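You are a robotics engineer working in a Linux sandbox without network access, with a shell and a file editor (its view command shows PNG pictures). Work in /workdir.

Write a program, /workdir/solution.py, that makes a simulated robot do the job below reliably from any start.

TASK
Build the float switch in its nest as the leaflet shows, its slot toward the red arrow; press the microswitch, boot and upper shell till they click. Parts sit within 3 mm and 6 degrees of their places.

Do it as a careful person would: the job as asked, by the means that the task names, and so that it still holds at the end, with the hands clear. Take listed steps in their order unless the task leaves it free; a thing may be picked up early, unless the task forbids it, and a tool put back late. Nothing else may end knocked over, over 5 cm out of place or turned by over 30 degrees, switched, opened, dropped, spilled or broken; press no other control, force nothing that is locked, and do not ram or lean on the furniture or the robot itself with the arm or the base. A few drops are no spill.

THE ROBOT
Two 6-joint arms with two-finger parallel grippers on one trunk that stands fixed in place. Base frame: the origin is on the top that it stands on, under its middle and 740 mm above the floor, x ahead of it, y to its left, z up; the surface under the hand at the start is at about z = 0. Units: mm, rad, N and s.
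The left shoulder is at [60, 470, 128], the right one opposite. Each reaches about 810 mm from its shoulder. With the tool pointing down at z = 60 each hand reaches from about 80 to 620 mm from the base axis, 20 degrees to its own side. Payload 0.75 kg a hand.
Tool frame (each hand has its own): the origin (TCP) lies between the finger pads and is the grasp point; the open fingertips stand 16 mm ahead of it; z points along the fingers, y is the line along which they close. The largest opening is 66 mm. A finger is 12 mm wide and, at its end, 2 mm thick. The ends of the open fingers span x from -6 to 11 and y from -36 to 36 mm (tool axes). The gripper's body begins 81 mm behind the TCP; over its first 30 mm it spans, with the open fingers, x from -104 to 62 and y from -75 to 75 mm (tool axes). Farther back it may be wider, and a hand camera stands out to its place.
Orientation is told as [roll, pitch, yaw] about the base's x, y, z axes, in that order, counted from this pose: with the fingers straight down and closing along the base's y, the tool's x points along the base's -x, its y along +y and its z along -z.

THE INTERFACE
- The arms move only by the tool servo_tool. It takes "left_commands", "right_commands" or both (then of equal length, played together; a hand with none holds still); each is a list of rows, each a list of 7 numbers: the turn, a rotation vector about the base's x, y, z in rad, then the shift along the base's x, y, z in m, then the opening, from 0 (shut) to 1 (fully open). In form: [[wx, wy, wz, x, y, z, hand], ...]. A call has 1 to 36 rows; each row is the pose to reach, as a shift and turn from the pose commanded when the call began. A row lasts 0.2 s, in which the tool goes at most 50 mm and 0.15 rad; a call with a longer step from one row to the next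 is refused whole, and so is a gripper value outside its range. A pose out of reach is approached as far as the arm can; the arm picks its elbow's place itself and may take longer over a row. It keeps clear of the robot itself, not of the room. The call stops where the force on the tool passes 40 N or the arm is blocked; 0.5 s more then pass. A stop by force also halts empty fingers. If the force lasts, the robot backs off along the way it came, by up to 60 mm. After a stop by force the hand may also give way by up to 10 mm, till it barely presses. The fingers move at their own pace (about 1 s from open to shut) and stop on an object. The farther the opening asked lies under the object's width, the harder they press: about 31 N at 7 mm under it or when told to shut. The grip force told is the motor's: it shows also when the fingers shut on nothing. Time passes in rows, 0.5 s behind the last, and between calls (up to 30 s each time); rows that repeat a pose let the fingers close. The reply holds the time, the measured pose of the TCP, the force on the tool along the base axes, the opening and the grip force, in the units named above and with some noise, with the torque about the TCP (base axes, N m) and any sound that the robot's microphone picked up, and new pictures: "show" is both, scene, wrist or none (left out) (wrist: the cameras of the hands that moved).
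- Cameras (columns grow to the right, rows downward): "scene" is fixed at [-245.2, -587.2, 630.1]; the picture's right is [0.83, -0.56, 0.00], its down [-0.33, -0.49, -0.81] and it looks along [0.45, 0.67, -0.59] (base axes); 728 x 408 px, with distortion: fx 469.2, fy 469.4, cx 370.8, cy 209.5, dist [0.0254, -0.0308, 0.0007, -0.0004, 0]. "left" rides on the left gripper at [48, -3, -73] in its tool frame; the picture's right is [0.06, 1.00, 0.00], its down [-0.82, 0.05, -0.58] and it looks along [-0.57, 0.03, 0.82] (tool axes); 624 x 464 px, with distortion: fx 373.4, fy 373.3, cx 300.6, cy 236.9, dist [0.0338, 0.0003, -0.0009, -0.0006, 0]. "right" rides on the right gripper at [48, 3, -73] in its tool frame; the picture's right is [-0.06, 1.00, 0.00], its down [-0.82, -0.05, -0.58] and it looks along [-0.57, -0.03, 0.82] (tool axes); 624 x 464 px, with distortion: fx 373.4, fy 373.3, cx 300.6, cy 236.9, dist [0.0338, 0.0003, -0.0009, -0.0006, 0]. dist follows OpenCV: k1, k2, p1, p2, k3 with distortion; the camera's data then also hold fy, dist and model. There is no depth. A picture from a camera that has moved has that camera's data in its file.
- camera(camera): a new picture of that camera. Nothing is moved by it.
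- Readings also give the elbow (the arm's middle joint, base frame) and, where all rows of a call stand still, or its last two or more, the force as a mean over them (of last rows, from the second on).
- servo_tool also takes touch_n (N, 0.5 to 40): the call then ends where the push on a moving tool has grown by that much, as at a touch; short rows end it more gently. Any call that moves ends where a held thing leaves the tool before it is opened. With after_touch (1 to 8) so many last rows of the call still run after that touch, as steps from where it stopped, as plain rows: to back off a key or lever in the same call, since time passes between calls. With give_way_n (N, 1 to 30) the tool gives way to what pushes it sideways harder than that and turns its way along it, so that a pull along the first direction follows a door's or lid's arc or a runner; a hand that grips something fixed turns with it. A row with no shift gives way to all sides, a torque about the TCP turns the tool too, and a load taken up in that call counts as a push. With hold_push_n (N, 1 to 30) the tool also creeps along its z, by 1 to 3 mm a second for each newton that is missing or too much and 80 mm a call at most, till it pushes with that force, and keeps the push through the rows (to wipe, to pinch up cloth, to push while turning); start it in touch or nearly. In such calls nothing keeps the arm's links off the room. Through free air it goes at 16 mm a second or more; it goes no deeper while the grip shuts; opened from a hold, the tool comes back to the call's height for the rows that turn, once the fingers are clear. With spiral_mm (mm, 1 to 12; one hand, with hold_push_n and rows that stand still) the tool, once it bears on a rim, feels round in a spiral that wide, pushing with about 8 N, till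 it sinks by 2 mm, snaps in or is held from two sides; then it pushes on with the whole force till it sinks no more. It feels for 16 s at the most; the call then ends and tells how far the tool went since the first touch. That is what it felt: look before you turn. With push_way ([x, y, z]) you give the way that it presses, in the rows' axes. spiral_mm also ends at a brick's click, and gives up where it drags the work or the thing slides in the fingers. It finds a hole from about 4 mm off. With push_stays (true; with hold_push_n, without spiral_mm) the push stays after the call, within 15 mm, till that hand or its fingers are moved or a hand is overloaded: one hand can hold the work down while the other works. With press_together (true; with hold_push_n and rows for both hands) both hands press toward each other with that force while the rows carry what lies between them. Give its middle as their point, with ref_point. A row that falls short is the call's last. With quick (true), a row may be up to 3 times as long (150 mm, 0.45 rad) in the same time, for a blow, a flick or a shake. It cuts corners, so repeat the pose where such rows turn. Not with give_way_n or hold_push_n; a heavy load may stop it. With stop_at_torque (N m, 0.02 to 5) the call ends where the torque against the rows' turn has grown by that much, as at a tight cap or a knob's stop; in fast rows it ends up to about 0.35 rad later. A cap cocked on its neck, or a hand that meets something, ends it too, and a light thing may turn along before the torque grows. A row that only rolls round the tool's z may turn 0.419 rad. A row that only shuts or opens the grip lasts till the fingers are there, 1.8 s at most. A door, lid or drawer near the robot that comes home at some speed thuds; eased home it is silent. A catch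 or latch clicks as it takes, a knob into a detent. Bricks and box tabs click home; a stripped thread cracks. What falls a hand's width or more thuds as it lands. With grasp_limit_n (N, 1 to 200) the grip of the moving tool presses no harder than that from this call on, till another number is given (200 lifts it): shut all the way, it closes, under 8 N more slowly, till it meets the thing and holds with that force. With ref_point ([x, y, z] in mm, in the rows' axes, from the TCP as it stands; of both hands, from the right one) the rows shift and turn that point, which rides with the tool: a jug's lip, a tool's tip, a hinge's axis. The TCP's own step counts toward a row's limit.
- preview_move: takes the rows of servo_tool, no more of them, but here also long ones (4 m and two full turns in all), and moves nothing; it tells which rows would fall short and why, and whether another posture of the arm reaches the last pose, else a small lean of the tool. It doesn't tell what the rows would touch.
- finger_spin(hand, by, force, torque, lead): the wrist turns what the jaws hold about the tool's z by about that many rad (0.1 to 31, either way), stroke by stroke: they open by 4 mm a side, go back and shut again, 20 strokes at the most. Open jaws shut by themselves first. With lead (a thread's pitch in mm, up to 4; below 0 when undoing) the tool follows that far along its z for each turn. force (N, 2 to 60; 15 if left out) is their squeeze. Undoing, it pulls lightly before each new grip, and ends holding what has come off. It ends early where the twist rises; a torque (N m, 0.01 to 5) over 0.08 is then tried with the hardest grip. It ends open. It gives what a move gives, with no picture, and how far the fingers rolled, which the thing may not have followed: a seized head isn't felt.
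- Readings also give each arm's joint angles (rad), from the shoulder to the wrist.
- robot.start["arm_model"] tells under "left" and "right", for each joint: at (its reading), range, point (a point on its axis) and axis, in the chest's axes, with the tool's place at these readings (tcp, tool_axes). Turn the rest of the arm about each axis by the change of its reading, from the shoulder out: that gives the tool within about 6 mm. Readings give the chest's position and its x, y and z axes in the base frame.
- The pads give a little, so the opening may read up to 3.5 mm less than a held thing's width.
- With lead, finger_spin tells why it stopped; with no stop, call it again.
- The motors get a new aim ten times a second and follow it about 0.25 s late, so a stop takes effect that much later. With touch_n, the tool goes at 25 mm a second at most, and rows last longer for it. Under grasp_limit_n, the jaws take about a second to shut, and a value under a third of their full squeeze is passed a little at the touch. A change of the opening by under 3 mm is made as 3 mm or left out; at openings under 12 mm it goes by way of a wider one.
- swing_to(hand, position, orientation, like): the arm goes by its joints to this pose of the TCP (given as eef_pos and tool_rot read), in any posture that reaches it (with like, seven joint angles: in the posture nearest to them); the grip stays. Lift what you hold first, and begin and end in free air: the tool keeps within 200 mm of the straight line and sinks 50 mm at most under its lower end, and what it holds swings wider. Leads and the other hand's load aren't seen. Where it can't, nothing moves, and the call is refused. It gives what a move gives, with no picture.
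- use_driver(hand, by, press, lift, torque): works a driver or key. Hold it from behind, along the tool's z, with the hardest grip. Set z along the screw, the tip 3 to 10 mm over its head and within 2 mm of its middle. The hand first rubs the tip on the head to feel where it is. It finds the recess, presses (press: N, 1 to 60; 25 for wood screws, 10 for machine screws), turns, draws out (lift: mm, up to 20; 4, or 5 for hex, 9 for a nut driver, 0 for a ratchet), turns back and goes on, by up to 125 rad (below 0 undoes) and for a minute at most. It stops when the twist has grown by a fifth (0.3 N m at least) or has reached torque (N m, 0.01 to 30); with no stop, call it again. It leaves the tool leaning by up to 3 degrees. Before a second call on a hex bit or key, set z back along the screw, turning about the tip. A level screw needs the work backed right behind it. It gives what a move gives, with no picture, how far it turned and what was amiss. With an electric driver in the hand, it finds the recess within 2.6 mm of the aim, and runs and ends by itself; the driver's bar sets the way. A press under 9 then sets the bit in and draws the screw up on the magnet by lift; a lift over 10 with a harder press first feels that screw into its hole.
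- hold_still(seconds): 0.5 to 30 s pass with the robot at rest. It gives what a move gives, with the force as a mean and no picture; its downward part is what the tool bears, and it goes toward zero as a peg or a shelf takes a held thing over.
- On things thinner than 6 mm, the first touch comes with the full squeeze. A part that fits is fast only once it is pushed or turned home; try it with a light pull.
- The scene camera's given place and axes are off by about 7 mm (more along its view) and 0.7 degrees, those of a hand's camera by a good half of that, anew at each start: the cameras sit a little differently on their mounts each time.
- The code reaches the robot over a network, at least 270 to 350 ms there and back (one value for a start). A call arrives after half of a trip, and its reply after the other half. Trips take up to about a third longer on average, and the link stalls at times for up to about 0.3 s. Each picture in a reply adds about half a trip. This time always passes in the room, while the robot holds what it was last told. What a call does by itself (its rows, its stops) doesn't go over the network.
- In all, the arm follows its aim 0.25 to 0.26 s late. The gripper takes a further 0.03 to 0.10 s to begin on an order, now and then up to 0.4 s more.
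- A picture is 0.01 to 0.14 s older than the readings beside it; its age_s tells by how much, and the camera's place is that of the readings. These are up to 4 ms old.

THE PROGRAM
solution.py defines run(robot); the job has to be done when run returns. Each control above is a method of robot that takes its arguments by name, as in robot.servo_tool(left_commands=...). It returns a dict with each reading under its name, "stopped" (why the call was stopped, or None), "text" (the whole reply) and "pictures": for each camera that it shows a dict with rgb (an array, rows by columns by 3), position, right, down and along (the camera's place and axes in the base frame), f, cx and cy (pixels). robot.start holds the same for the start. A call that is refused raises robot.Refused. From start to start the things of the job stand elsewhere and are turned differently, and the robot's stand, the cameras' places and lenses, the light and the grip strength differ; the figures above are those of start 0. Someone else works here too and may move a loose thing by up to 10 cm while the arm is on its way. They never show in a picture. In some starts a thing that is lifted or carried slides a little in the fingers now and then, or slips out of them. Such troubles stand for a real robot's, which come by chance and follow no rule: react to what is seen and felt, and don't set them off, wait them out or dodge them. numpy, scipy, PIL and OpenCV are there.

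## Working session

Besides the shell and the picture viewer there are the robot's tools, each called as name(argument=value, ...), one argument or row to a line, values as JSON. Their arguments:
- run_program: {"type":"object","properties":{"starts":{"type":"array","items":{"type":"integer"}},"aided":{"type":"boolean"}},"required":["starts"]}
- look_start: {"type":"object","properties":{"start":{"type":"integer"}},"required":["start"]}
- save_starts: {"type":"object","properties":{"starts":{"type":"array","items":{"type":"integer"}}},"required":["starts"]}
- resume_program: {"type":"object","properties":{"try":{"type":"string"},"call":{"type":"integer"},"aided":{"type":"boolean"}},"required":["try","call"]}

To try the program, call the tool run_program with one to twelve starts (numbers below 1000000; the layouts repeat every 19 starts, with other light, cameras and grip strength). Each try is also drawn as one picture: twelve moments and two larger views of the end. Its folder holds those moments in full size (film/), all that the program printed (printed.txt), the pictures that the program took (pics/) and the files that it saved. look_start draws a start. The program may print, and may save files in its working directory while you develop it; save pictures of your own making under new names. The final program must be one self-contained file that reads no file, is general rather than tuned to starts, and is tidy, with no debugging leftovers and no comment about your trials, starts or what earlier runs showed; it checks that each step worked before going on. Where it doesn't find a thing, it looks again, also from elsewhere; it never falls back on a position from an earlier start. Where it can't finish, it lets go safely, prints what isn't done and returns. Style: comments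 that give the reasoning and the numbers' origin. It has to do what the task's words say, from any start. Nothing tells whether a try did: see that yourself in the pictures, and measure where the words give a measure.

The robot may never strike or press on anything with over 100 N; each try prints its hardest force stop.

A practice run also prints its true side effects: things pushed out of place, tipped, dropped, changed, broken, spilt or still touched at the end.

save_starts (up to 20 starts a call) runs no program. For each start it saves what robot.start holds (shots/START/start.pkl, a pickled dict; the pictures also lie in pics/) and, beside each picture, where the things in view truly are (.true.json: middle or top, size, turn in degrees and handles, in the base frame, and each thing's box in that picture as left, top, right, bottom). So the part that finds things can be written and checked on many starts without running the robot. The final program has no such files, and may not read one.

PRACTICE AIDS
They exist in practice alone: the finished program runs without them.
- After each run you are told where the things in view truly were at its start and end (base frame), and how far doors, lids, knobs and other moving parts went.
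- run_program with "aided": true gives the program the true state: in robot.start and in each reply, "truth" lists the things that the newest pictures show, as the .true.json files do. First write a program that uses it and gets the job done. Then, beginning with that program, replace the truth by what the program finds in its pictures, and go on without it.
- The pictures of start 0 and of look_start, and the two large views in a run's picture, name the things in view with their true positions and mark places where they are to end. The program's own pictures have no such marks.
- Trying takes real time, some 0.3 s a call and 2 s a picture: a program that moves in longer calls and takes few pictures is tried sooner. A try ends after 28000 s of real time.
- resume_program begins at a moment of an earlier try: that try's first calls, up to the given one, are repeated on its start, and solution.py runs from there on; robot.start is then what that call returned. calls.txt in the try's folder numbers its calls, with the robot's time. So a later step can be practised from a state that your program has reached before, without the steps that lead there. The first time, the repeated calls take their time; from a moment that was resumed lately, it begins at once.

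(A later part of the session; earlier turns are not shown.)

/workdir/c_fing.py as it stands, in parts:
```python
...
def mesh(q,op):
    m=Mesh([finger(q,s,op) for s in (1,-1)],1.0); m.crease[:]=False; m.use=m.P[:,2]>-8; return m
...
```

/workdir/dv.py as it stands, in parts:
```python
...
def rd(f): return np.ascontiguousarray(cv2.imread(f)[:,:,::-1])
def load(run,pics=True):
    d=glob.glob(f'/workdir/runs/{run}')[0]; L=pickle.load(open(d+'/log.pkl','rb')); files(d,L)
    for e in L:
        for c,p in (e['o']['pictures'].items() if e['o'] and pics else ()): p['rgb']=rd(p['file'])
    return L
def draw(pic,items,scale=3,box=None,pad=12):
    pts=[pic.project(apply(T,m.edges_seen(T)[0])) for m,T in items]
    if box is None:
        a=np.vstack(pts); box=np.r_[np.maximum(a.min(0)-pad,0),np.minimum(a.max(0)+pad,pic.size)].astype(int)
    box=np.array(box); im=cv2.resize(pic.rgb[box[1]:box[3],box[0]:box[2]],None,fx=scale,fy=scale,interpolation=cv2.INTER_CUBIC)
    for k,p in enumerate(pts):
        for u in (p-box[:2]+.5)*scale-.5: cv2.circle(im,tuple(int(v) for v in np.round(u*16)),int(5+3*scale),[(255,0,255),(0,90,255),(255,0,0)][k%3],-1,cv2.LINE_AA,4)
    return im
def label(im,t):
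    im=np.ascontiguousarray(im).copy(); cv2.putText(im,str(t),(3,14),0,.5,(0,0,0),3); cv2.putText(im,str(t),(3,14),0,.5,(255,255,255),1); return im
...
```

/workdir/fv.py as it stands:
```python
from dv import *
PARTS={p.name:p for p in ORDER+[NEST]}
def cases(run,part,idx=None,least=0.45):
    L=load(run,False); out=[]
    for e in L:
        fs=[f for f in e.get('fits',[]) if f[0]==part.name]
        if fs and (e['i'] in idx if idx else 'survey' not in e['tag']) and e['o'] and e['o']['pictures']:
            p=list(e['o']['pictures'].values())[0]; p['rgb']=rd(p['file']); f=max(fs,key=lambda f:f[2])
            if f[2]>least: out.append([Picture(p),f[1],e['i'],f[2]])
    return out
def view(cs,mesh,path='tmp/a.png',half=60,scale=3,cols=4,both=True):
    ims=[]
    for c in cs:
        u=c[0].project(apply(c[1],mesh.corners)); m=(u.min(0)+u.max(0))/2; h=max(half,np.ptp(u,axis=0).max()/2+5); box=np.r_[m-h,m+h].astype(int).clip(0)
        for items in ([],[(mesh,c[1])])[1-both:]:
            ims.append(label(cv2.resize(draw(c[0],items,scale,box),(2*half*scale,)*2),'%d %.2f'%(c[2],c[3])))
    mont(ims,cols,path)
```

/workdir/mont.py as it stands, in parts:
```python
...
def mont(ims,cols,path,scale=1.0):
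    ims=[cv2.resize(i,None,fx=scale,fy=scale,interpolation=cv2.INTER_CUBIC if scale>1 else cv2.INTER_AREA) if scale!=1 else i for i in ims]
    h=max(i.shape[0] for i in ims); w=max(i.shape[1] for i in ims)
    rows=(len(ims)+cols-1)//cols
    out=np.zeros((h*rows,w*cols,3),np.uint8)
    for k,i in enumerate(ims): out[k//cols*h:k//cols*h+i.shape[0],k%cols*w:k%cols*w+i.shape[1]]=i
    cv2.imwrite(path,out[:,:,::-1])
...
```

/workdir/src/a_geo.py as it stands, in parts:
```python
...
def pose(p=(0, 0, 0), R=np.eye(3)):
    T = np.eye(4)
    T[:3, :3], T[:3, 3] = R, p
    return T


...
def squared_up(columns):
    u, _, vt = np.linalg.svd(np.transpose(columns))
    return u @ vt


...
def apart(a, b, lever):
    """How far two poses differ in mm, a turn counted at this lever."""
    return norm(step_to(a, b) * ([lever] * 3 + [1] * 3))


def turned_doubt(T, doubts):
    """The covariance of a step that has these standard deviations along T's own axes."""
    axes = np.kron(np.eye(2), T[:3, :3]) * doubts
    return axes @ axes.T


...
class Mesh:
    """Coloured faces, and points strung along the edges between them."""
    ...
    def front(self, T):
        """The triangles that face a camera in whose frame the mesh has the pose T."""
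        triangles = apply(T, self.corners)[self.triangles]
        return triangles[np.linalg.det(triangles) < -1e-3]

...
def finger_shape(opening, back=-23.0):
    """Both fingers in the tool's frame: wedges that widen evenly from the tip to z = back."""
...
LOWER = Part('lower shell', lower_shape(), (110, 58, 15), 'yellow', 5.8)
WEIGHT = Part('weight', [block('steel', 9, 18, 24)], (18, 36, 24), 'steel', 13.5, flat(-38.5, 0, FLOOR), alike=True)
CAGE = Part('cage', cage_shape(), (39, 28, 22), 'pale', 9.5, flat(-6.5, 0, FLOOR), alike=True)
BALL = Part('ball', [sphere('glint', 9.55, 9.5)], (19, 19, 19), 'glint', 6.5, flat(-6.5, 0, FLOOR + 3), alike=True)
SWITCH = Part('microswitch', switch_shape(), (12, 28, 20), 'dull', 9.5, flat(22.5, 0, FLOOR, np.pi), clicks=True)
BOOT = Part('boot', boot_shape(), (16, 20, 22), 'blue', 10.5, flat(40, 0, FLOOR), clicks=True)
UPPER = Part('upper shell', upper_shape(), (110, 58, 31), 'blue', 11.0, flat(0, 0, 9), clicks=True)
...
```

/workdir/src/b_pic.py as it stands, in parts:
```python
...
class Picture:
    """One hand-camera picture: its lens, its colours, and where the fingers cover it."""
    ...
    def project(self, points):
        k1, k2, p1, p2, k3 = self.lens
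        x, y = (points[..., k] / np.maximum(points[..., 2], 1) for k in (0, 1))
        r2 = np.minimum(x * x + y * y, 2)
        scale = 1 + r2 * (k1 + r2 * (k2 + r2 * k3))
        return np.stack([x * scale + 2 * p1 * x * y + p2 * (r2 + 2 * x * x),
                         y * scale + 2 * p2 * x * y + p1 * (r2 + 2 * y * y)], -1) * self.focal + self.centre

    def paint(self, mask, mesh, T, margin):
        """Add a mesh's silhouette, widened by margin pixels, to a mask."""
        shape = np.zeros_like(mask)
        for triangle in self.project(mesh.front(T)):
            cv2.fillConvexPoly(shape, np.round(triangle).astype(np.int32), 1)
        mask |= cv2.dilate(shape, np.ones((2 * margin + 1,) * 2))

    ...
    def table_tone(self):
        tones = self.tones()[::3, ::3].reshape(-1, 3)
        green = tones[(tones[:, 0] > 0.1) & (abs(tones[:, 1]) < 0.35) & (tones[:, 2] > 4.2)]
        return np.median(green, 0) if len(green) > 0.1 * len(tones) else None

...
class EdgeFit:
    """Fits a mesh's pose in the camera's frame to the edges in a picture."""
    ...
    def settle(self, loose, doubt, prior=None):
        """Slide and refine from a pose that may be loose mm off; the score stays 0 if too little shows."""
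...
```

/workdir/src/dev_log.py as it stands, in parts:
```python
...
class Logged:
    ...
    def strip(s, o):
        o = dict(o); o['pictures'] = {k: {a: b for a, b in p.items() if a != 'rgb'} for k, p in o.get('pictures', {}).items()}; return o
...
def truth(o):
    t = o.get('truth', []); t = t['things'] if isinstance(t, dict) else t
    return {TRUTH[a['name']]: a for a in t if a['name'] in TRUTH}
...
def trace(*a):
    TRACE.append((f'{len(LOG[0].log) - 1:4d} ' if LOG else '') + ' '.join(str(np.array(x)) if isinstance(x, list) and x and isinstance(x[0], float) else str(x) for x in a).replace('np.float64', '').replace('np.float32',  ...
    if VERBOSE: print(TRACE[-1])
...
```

```bash
cd /workdir && python - <<'E'
from fv import *
import re
for run,a,b in (('012_start6',112,124),('012_start8',160,166)):
    for l in open(f'runs/{run}/trace.txt'):
        if l[:4].strip().isdigit() and a<=int(l[:4])<=b: print(l.rstrip()[:140])
L=load('012_start8',False); L6=load('012_start6',False)
ims=[]
for LL,i,part in ((L,139,None),(L,141,WEIGHT),(L,158,WEIGHT),(L,161,CAGE),(L6,114,CAGE),(L6,115,CAGE),(L6,117,CAGE)):
    e=LL[i]
    if not e['o']['pictures']: continue
    p=list(e['o']['pictures'].values())[0]; p['rgb']=rd(p['file']); pic=Picture(p)
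    fs=[f for f in e.get('fits',[]) if part and f[0]==part.name]
    if fs:
        f=max(fs,key=lambda f:f[2]); u=pic.project(f[1][:3,3]); box=np.r_[u-[78,58],u+[78,58]].astype(int).clip(0)
        ims.append(label(cv2.resize(draw(pic,[(part.mesh,f[1])],3,box),(468,348)),f'{i} {f[2]:.2f}'))
    else: ims.append(label(cv2.resize(p['rgb'],(468,348)),i))
mont(ims,3,'tmp/a.png')
E
```

```text
 112     locate microswitch 0.11 1.0 [ -0.   -0.  -11.1  -6.8   1.9   7.6]
 112     instead (0.48, 0.8, array([-0. , -0. , 17.6, 42.1, 69.9,  0. ]))
 112 TROUBLE the microswitch lies elsewhere than was thought
 115     locate microswitch 0.94 1.0 [-0.8 -0.1  0.1 -1.2  0.  -0.8]
 115     locate weight 0.61 0.8 [-0.1 -0.9 -0.5 -2.9 -2.9  5.9]
 115     instead (0.42, 0.63, array([ -13.3,  -21.2, -177.6,   17.6, -115.1,  -16.3]))
 115     locate cage 0.74 0.87 [ 0.8  0.4  0.3 -0.6 -0.7  0.7]
 115     busy 0.072
 115     ball 0.9 [-2.  1.  0.]
 116     locate weight 0.7 1.0 [-1.6  6.4 -1.3 -4.5 -0.7  6.3]
 116     locate cage 0.67 0.75 [-1.5 -0.3 -0.3 -0.1 -1.1  0.2]
 116     instead (0.34, 0.75, array([-83.2,  -6.7,  -9.4, -27.8,  48.2,   7.1]))
 116     ball 0.56 [-4.6  9.2 -3.1]
 116 MOVE cage left [229.  210.3  19.5] tilt 11 cost 17.0 at [210.  127.4  19.3]
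 117     locate cage 0.29 0.72 [ 1.5 -1.4  7.4  6.8  0.5 -8.2]
 117     instead (0.32, 0.67, array([ 63.1,  69.1, -64.4, -26.5, -64.3,  -1.3]))
 117 TROUBLE the cage is not to be seen where it was
 118     locate cage 0.52 0.68 [ 2.9 -4.3 11.4  0.6  6.3  2.5]
 118     instead (0.36, 0.7, array([-103.9,   19.9, -140.5,  -12.1,   26. ,    7.6]))
 118     locate weight 0.67 0.94 [-2.2  0.7 -0.  -3.1  0.7  1.9]
 118     instead (0.55, 0.71, array([ -16.3,    0.1, -178.5,    0.6,    1.9,   -2.8]))
 118 MOVE cage left [229.  209.8  14. ] tilt 11 cost 16.6 at [197.9 153.5  26.9]
 120     locate cage 0.22 0.98 [ 0.5  1.3 -0.1 -7.1 -1.6  0.1]
 120     instead (0.3, 0.62, array([   2.8, -164.3,  -30.4,   11.9,    0.5,   -8.3]))
 120 TROUBLE the cage is not to be seen where it was
 122     locate cage 0.58 1.0 [-8.9 -3.5  0.  -1.3  3.  -0.4]
 122     instead (0.27, 0.57, array([109.4, 112.6,  23.1,   0.5, -84.8, -13.9]))
 123     locate cage 0.74 1.0 [-9.  -6.3 -1.6 -5.5  2.9 17.1]
 123     locate weight 0.74 0.99 [-3.5 -1.6 -1.6 -3.2  0.2  7.5]
 123     ball 0.51 [-3.1  1.4  2.1]
 123 MOVE cage left [229.  239.9  14. ] tilt 2 cost 16.9 at [192.3 156.4  44.3]
 124     locate cage 0.61 1.0 [ -7.9   2.6  -1.8   3.3  -5.5 -10.8]
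 124     instead (0.33, 0.68, array([   3.6, -177.1,  -10.2,    3.8,   -2.1,  -13.7]))
 124 TROUBLE the cage is not to be seen where it was
 161     busy 0.008
 161     ball 0.9 [ 0.  -0.6  0.1]
 161     locate weight 0.68 0.9 [-1.7  3.  -0.2 -6.3 -0.1  7.6]
 161     instead (0.58, 0.72, array([ 10.6,   1.3, 179.3,  -6.7,   0.2,   7.2]))
 161     locate cage 0.65 0.79 [-0.8 -0.1 -0.  -0.3 -0.4  0.3]
 161     instead (0.46, 0.87, array([   1.4,  140.3, -110.6,  -43.3,   73.5,   12.3]))
 161 MOVE cage right [299.9 -19.   19.5] tilt 17 cost 20.9 at [151.7  47.1  24.4]
 164     locate cage 0.42 0.68 [ 4.9 -4.6 -1.5  1.7  1.2 -7.2]
 164     instead (0.28, 0.69, array([ 5.1, -9.2, -3.1, 16.8,  1.5, -8. ]))
 164 TROUBLE the cage is not to be seen where it was
```

View /workdir/tmp/a.png

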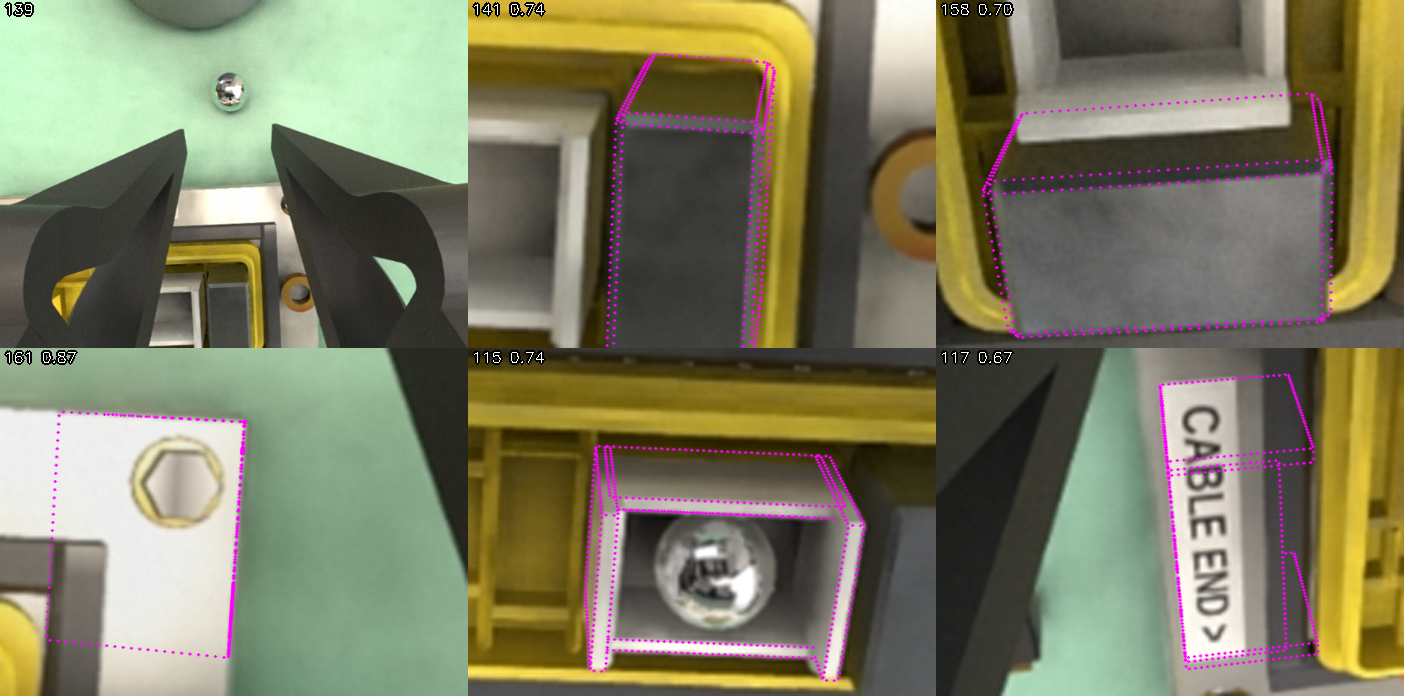

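```bash
cd /workdir && cat > tr.py <<'E'
import sys,glob
for l in open(glob.glob(f'/workdir/runs/{sys.argv[1]}_start{sys.argv[2]}')[0]+'/trace.txt'):
    if l[:4].strip().isdigit() and int(sys.argv[3])<=int(l[:4])<=int(sys.argv[4]) and (len(sys.argv)>5 or 'sight ' not in l): print(l.rstrip()[:135])
E
python tr.py 012 5 78 86; echo; python tr.py 012 5 168 180; echo;  python tr.py 012 1 65 72; python tr.py 012 1 88 100; echo; python tr.py 012 4 215 220
```

```text
  78     load 0.73 0.82 0.78 [ 0.  -1.2 -0.  -0.8  0.1  0.1] SLID
  79     load 0.54 0.85 0.79 [ 0.   0.3  0.   0.1 -0.   1.7] SLID
  79    hover 32 [ 0.2  0.   0.1  0.5 -0.5 27.3]
  80     load 0.84 0.84 0.8 [ 0.  -0.1 -0.  -0.   0.  -0. ]
  80    hover 13 [-0.2  0.2  0.2  0.1 -0.4 14.5]
  81 TROUBLE the left arm stopped short: stopped in row 6 (left hand): the held thing left the tool; the commanded pose is now the meas
  85     locate cage 0.56 1.0 [-4.9  9.  -1.4 -5.2 -1.  10.9]
  85     instead (0.44, 0.63, array([  15.3,    2.4, -179.3,    5.5,   -1. ,   -5.2]))
  85     locate weight 0.69 0.93 [ 0.1  1.9  0.4 -0.5 -1.   1.3]
  85     instead (0.53, 0.69, array([  -2.8,    0.5, -179.6,   -0.5,   -1. ,    1.3]))
  85     ball 0.91 [0.5 0.4 0. ]
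  85 MOVE cage right into nest tilt 10 cost 9.3 at [296.8 -23.1   6.9]
  86     locate cage 0.8 0.92 [-1.2  8.8 -0.5 -4.6  0.2  5.3]
  86    off [ -1.2   8.4  -0.4   9.3   0.8 -42.5]

 168     load 0.62 0.71 0.6 [-0.1  1.8  0.3  2.  -0.  -1.5] SLID
 168    hover 8 [ 2.  -0.1 -0.2 -0.1  0.9 10.1]
 169     load 0.69 0.69 0.53 [-0. -0. -0. -0. -0. -0.]
 169    hover 8 [ 0.3 -0.   0.1 -1.2  0.9  8.8]
 170     load 0.7 0.7 0.51 [-0. -0. -0.  0. -0. -0.]
 170    hover 8 [ 0.   0.   0.2 -0.6  0.9  7.5]
 171     load 0.7 0.7 0.51 [-0.  -0.   0.1  0.   0.1 -0. ]
 171    hover 8 [ 0.1 -0.1 -0.  -0.2  1.   7.6]
 172    down [ 0.4 -0.2  0.1  0.   1.2  3.4] [-2.2 -3.3  2.1]
 173    circled [ 0.2 -0.1  0.1  0.4  1.7  3.7] [-5.1 -4.9  0.1]
 174    down [ 0.6 -0.3 -0.2  0.5  1.8  3.2] [1.7 4.4 4.4]
 175    circled [ 0.1  0.1 -0.1  0.6  2.2  3.5] [-6.9 -9.4  1. ]
 176    down [ 0.6 -0.2  0.2  0.6  1.9  3.4] [1.9 5.6 3.4]
 177    press 4 [ 0.6 -0.2  0.2  0.9  2.2  3.3] [-3.7 -4.5 12.1]
 178    press 10 [ 0.5 -0.3  0.1  0.9  2.1  2.9] [ 0.7  1.4 19.1]
 179    press 16 [ 0.5 -0.2  0.1  0.5  1.9  2.1] [ 1.8  4.1 27.3] snap
 180    relaxed [ 0.5 -0.2  0.1  0.3  2.   2. ] [ 5.1 10.8  9.9] snap

  65     load 0.79 0.79 0.66 [-0.  -0.  -0.  -0.1 -0.1 -0.1]
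  66 TROUBLE the right arm stopped short: stopped in row 9 (right hand): the held thing left the tool; the commanded pose is now the me
  68     locate weight 0.49 0.81 [-1.1  2.1 -4.3 -8.3  5.7 15.7]
  68     instead (0.67, 0.68, array([-0. , -0. ,  8.1, 83.6, -2.9, -0. ]))
  68 MOVE weight left into nest tilt 0 cost 0.0 at [385.3  48.8  -0. ]
  69     locate weight 0.56 1.0 [-0.1  0.3 -0.   0.2  0.2  0.9]
  69     instead (0.55, 0.55, array([ 0. , -0. ,  1.4, -1.3,  0.4,  0. ]))
  69    off [  0.1   0.5   0.    1.1  -0.1 -54. ]
  70     locate weight 0.6 1.0 [ 0.4 -0.   0.1  0.  -0.  -0. ]
  70    off [  0.1  -0.    0.1   0.7  -0.8 -21.5]
  71     locate weight 0.6 1.0 [ 0.5 -0.1 -0.  -0.   0.3 -0.7]
  71    off [ 0.1 -0.  -0.3  0.4 -0.3 -5. ]
  72    grip [ 0.  -0.1  0.3 -0.8  0.2  1.4]
  89     locate cage 0.91 1.0 [-0.9 -0.1  0.1 -0.  -0.3 -0.1]
  89    off [  0.8  -1.    0.2  -4.3   2.5 -61.5]
  90     locate cage 0.89 1.0 [-0.9 -0.2 -0.1 -0.2 -0.2 -0.1]
  90    off [  0.4  -0.3   0.   -3.4   0.5 -33.9]
  91     locate cage 0.87 1.0 [-0.8 -0.  -0.1 -0.4 -0.1 -0.6]
  91    off [  0.4  -0.4  -0.   -1.8   1.  -16.2]
  92    grip [ 0.5 -0.5 -0.2 -0.2  2.1 -9.4]
  93    closed 12.2 28.0 0.1
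  93 TROUBLE the jaws have not got the cage
  96     locate cage 0.76 1.0 [-0.2 -0.8 -0.   0.2 -0.1  0.1]
  96     locate boot 0.8 1.0 [-0.6  0.4 -0.6  0.2 -0.2 -0.3]
  96 MOVE cage right into nest tilt 0 cost 2.0 at [406.6 -92.4   0. ]
  97     locate cage 0.84 1.0 [ 0.6  0.2 -0.1 -0.4 -0.6 -0.7]
  97    off [ -2.7  -0.3  -0.1   0.9  -2.3 -51.9]
  98     locate cage 0.81 1.0 [0.6 0.1 0.1 0.1 1.1 0.2]
  98    off [ -1.4  -0.8   0.5   1.6   1.8 -18.4]
  99     locate cage 0.82 1.0 [ 0.6  0.2 -0.1  0.3  0.4  0.2]
  99    off [-1.2 -0.2  0.3  1.4 -2.  -7.2]
 100    grip [-1.  -0.   0.4  0.5 -1.6 -2.8]

 215     load 0.94 0.94 0.7 [ 0.1  0.1  0.1 -0.  -0.1  0.4]
 216 TROUBLE the right arm stopped short: stopped in row 9 (right hand): the held thing left the tool; the commanded pose is now the me
 217     locate upper shell 0.11 0.87 [ 0.  -0.2 -0.4 -5.  -4.8 -2.7]
 217     instead (0.61, 0.99, array([ -0. ,  -0. ,  15.1, -10. ,   0.7,  -0. ]))
 217 MOVE upper shell right into nest tilt 0 cost 3.9 at [ 195.9 -123.1   -0. ]
 218     locate upper shell 0.98 0.87 [-0.1  0.1  0.  -0.   0.1 -0.2]
 218    off [ -1.1  -0.6   0.1  -0.   -0.2 -51.7]
 219     locate upper shell 0.94 1.0 [-0.  -0.1 -0.2  0.6  0.1  0. ]
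 219    off [  0.3  -0.4  -0.1   1.1   1.4 -20.8]
 220     locate upper shell 0.91 0.98 [ 0.  -0.1 -0.   0.2 -0.1 -0.3]
 220    off [-0.1  0.   0.2  0.2  1.4 -6.9]
```

```bash
cd /workdir && python - <<'E'
from fv import *
import collections
res=collections.defaultdict(list)
for s in (1,3,4,5,7,10,12,13,14,15):
    L=load(f'012_start{s}',False)
    for k,e in enumerate(L[:-1]):
        o=e['o']
        if not(o and o['pictures']) or not e['tag'].startswith(('in ','find')): continue
        side=list(o['pictures'])[0]
        if o[side+'_grip_force']>5: continue
        fs=[f for f in e.get('fits',[]) if f[0]=='lower shell' and f[2]>.6]
        if not fs: continue
        t=truth(o); p=o['pictures'][side]; p['rgb']=rd(p['file']); pic=Picture(p); TL=fs[0][1]
        pic.paint(pic.covered,Mesh(finger_shape(o[side+'_opening'],-55),30),inv(pose([48,0,-73],squared_up([[0.06*(1 if side=='left' else -1),1,0],[-.82,.05*(1 if side=='left' else -1),-.58],[-.57,0.03*(1 if side=='left' else -1),.82]]))),12)
        tone=pic.table_tone()
        there={q for q in (WEIGHT,CAGE,BALL,SWITCH,BOOT,UPPER) if q in t and LOWER in t and norm(np.array(t[q]['centre'])-t[LOWER]['centre'])<55}
        if UPPER in there: continue
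        for part in (WEIGHT,CAGE):
            screens=[q.mesh.front(TL@q.place) for q in there if q is not part]+[LOWER.mesh.front(TL)]
            T=TL@part.place
            f=EdgeFit(pic,part.mesh,T,screens).settle(1.5,turned_doubt(TL,[.005,.005,.05,2.5,2.5,.5]))
            if f.share>.5: res[part.name,part in there].append((f.score,apart(f.T,T,25)))
for k,v in res.items():
    v=np.array(v); print(k,len(v),'score',np.percentile(v[:,0],[0,10,50,90,100]).round(2).tolist(),'off',np.percentile(v[:,1],[0,50,90,100]).round(1).tolist())
E
grep -h busy runs/012_*/trace.txt | awk '{print $3}' | sort -n | tr '\n' ' '
```

```text
('weight', False) 9 score [0.21, 0.24, 0.41, 0.48, 0.5] off [0.4, 1.1, 1.6, 2.4]
('cage', False) 22 score [0.28, 0.33, 0.45, 0.56, 0.63] off [0.3, 1.2, 1.8, 2.0]
('weight', True) 37 score [0.5, 0.68, 0.74, 0.78, 0.8] off [0.3, 0.5, 0.9, 1.0]
('cage', True) 36 score [0.75, 0.8, 0.87, 0.96, 0.97] off [0.3, 0.6, 0.8, 1.5]
0.0 0.0 0.0 0.0 0.0 0.0 0.0 0.0 0.0 0.0 0.0 0.0 0.0 0.0 0.0 0.0 0.0 0.0 0.0 0.0 0.0 0.0 0.0 0.0 0.0 0.0 0.0 0.0 0.0 0.0 0.0 0.0 0.0 0.0 0.0 0.0 0.0 0.0 0.0 0.0 0.0 0.0 0.0 0.0 0.0 0.0 0.0 0.0 0.0 0.0 0.0 0.0 0.0 0.0 0.0 0.0 0.0 0.0 0.0 0.0 0.0 0.0 0.0 0.0 0.0 0.0 0.0 0.0 0.0 0.0 0.0 0.0 0.0 0.0 0.0 0.0 0.0 0.0 0.0 0.0 0.0 0.0 0.0 0.0 0.0 0.0 0.0 0.0 0.0 0.0 0.0 0.001 0.001 0.001 0.001 0.001 0.002 0.002 0.002 0.002 0.003 0.003 0.003 0.003 0.003 0.003 0.004 0.005 0.005 0.005 0.005 0.005 0.005 0.005 0.005 0.005 0.006 0.006 0.007 0.007 0.007 0.007 0.007 0.008 0.008 0.008 0.008 0.008 0.008 0.009 0.009 0.009 0.01 0.01 0.01 0.01 0.01 0.01 0.01 0.01 0.01 0.01 0.01 0.011 0.011 0.011 0.011 0.011 0.011 0.011 0.011 0.011 0.011 0.011 0.011 0.011 0.011 0.011 0.011 0.011 0.011 0.011 0.011 0.011 0.011 0.011 0.012 0.012 0.012 0.012 0.012 0.012 0.012 0.012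 0.012 0.012 0.012 0.012 0.012 0.012 0.012 0.012 0.012 0.012 0.012 0.012 0.012 0.012 0.012 0.012 0.013 0.013 0.013 0.013 0.013 0.013 0.013 0.013 0.013 0.013 0.013 0.013 0.013 0.013 0.013 0.013 0.013 0.013 0.014 0.014 0.014 0.014 0.014 0.014 0.014 0.014 0.014 0.014 0.014 0.014 0.014 0.014 0.014 0.014 0.014 0.014 0.014 0.014 0.014 0.014 0.014 0.014 0.014 0.015 0.015 0.015 0.015 0.015 0.015 0.015 0.015 0.015 0.015 0.015 0.015 0.015 0.015 0.015 0.015 0.015 0.015 0.015 0.016 0.016 0.016 0.016 0.016 0.016 0.016 0.016 0.016 0.016 0.016 0.016 0.016 0.016 0.016 0.017 0.017 0.017 0.017 0.017 0.017 0.017 0.017 0.017 0.017 0.017 0.017 0.017 0.017 0.017 0.017 0.017 0.017 0.018 0.018 0.018 0.018 0.018 0.018 0.018 0.018 0.018 0.018 0.018 0.018 0.018 0.018 0.018 0.018 0.018 0.018 0.018 0.018 0.019 0.019 0.019 0.019 0.019 0.019 0.019 0.019 0.019 0.019 0.019 0.019 0.019 0.02 0.02 0.02 0.02 0.02 0.02 0.02 0.021 0.021 0.021 0.021 0.021 0.021 0.021 0.021 0.021 0.022 0.022 0.022 0.022 0.022 0.022 0.023 0.023 0.024 0.024 0.025 0.025 0.026 0.026 0.027 0.027 0.028 0.028 0.028 0.029 0.029 0.03 0.031 0.031 0.031 0.033 0.034 0.034 0.041 0.045 0.05 0.052 0.053 0.054 0.054 0.054 0.054 0.056 0.057 0.057 0.058 0.059 0.06 0.06 0.062 0.063 0.065 0.065 0.065 0.066 0.066 0.066 0.071 0.071 0.072 0.073 0.073 0.074 0.077 0.079 0.081 0.083 0.084 
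```

```bash
cd /workdir && cat > ballpos.py <<'E'
from dv import *
for d in sorted(glob.glob(f'/workdir/runs/{sys.argv[1]}_*'),key=lambda d:int(d.split('start')[1])):
    L=load(d.split('/')[-1],False); out=[]; last=None
    for e in L:
        t=truth(e['o']) if e['o'] and e['o']['pictures'] else {}
        if BALL in t and CAGE in t:
            d3=np.array(t[BALL]['centre'])-t[CAGE]['centre']
            if norm(d3[:2])<10 and d3[2]<18 and (d3[1],d3[2])!=last: out.append(f"{e['i']}{e['tag'][:7]}:{d3[1]:.0f}"+(f"@{d3[2]:.0f}" if d3[2]>3 else '')); last=(d3[1],d3[2])
    print(d.split('/')[-1],' '.join(out))
E
python ballpos.py 012; python - <<'E'
from fv import *
ims=[]
for s in (1,3,4,5,7,10,12,13):
    L=load(f'012_start{s}',False)
    es=[e for e in L if e['tag']=='in ball' and e['o']['pictures']]
    for e in es[-2:]:
        p=list(e['o']['pictures'].values())[0]; im=rd(p['file'])
        ims.append(label(cv2.resize(im[100:260,220:380] if e is es[-2] else im[40:200,220:380],None,fx=2,fy=2,interpolation=cv2.INTER_CUBIC),f"{s} {e['i']}"))
mont(ims,4,'tmp/a.png')
E
```

```text
012_start1 121in ball:2@7 122in ball:2@8 123in ball:1@9 124in ball:0@13 126in ball:-2
012_start3 106in ball:2@10 107in ball:0@9 109in ball:0 171in boot:-1 207in uppe:0
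012_start4 142in ball:-1@9 144in ball:-1 236in uppe:-2
012_start5 110in ball:-1@9 111in ball:0@6 112in ball:0@5 113in ball:1@6 115in ball:1 169in boot:2 182in boot:1
012_start6 106in ball:-1@11 107in ball:0@10 109in ball:0 140pick ca:0 141put cag:-1 146put cag:-1 168in cage:-2 170in cage:-7 175in cage:-4 185in weig:-3 193in weig:-4
012_start7 137in ball:-1@9 138in ball:-1@8 140in ball:-1 223in uppe:-2
012_start8 
012_start10 99in ball:1@11 102in ball:1
012_start12 107in ball:1@10 109in ball:1 154in micr:0 163in boot:1 170in boot:0
012_start13 132in ball:1@10 133in ball:0@9 135in ball:-1 188in boot:0 198in boot:-1
012_start14 99in ball:-1@9 101in ball:-1 131in micr:0 147in boot:-1
012_start15 111in ball:-1@12 112in ball:0@12 114in ball:1
```

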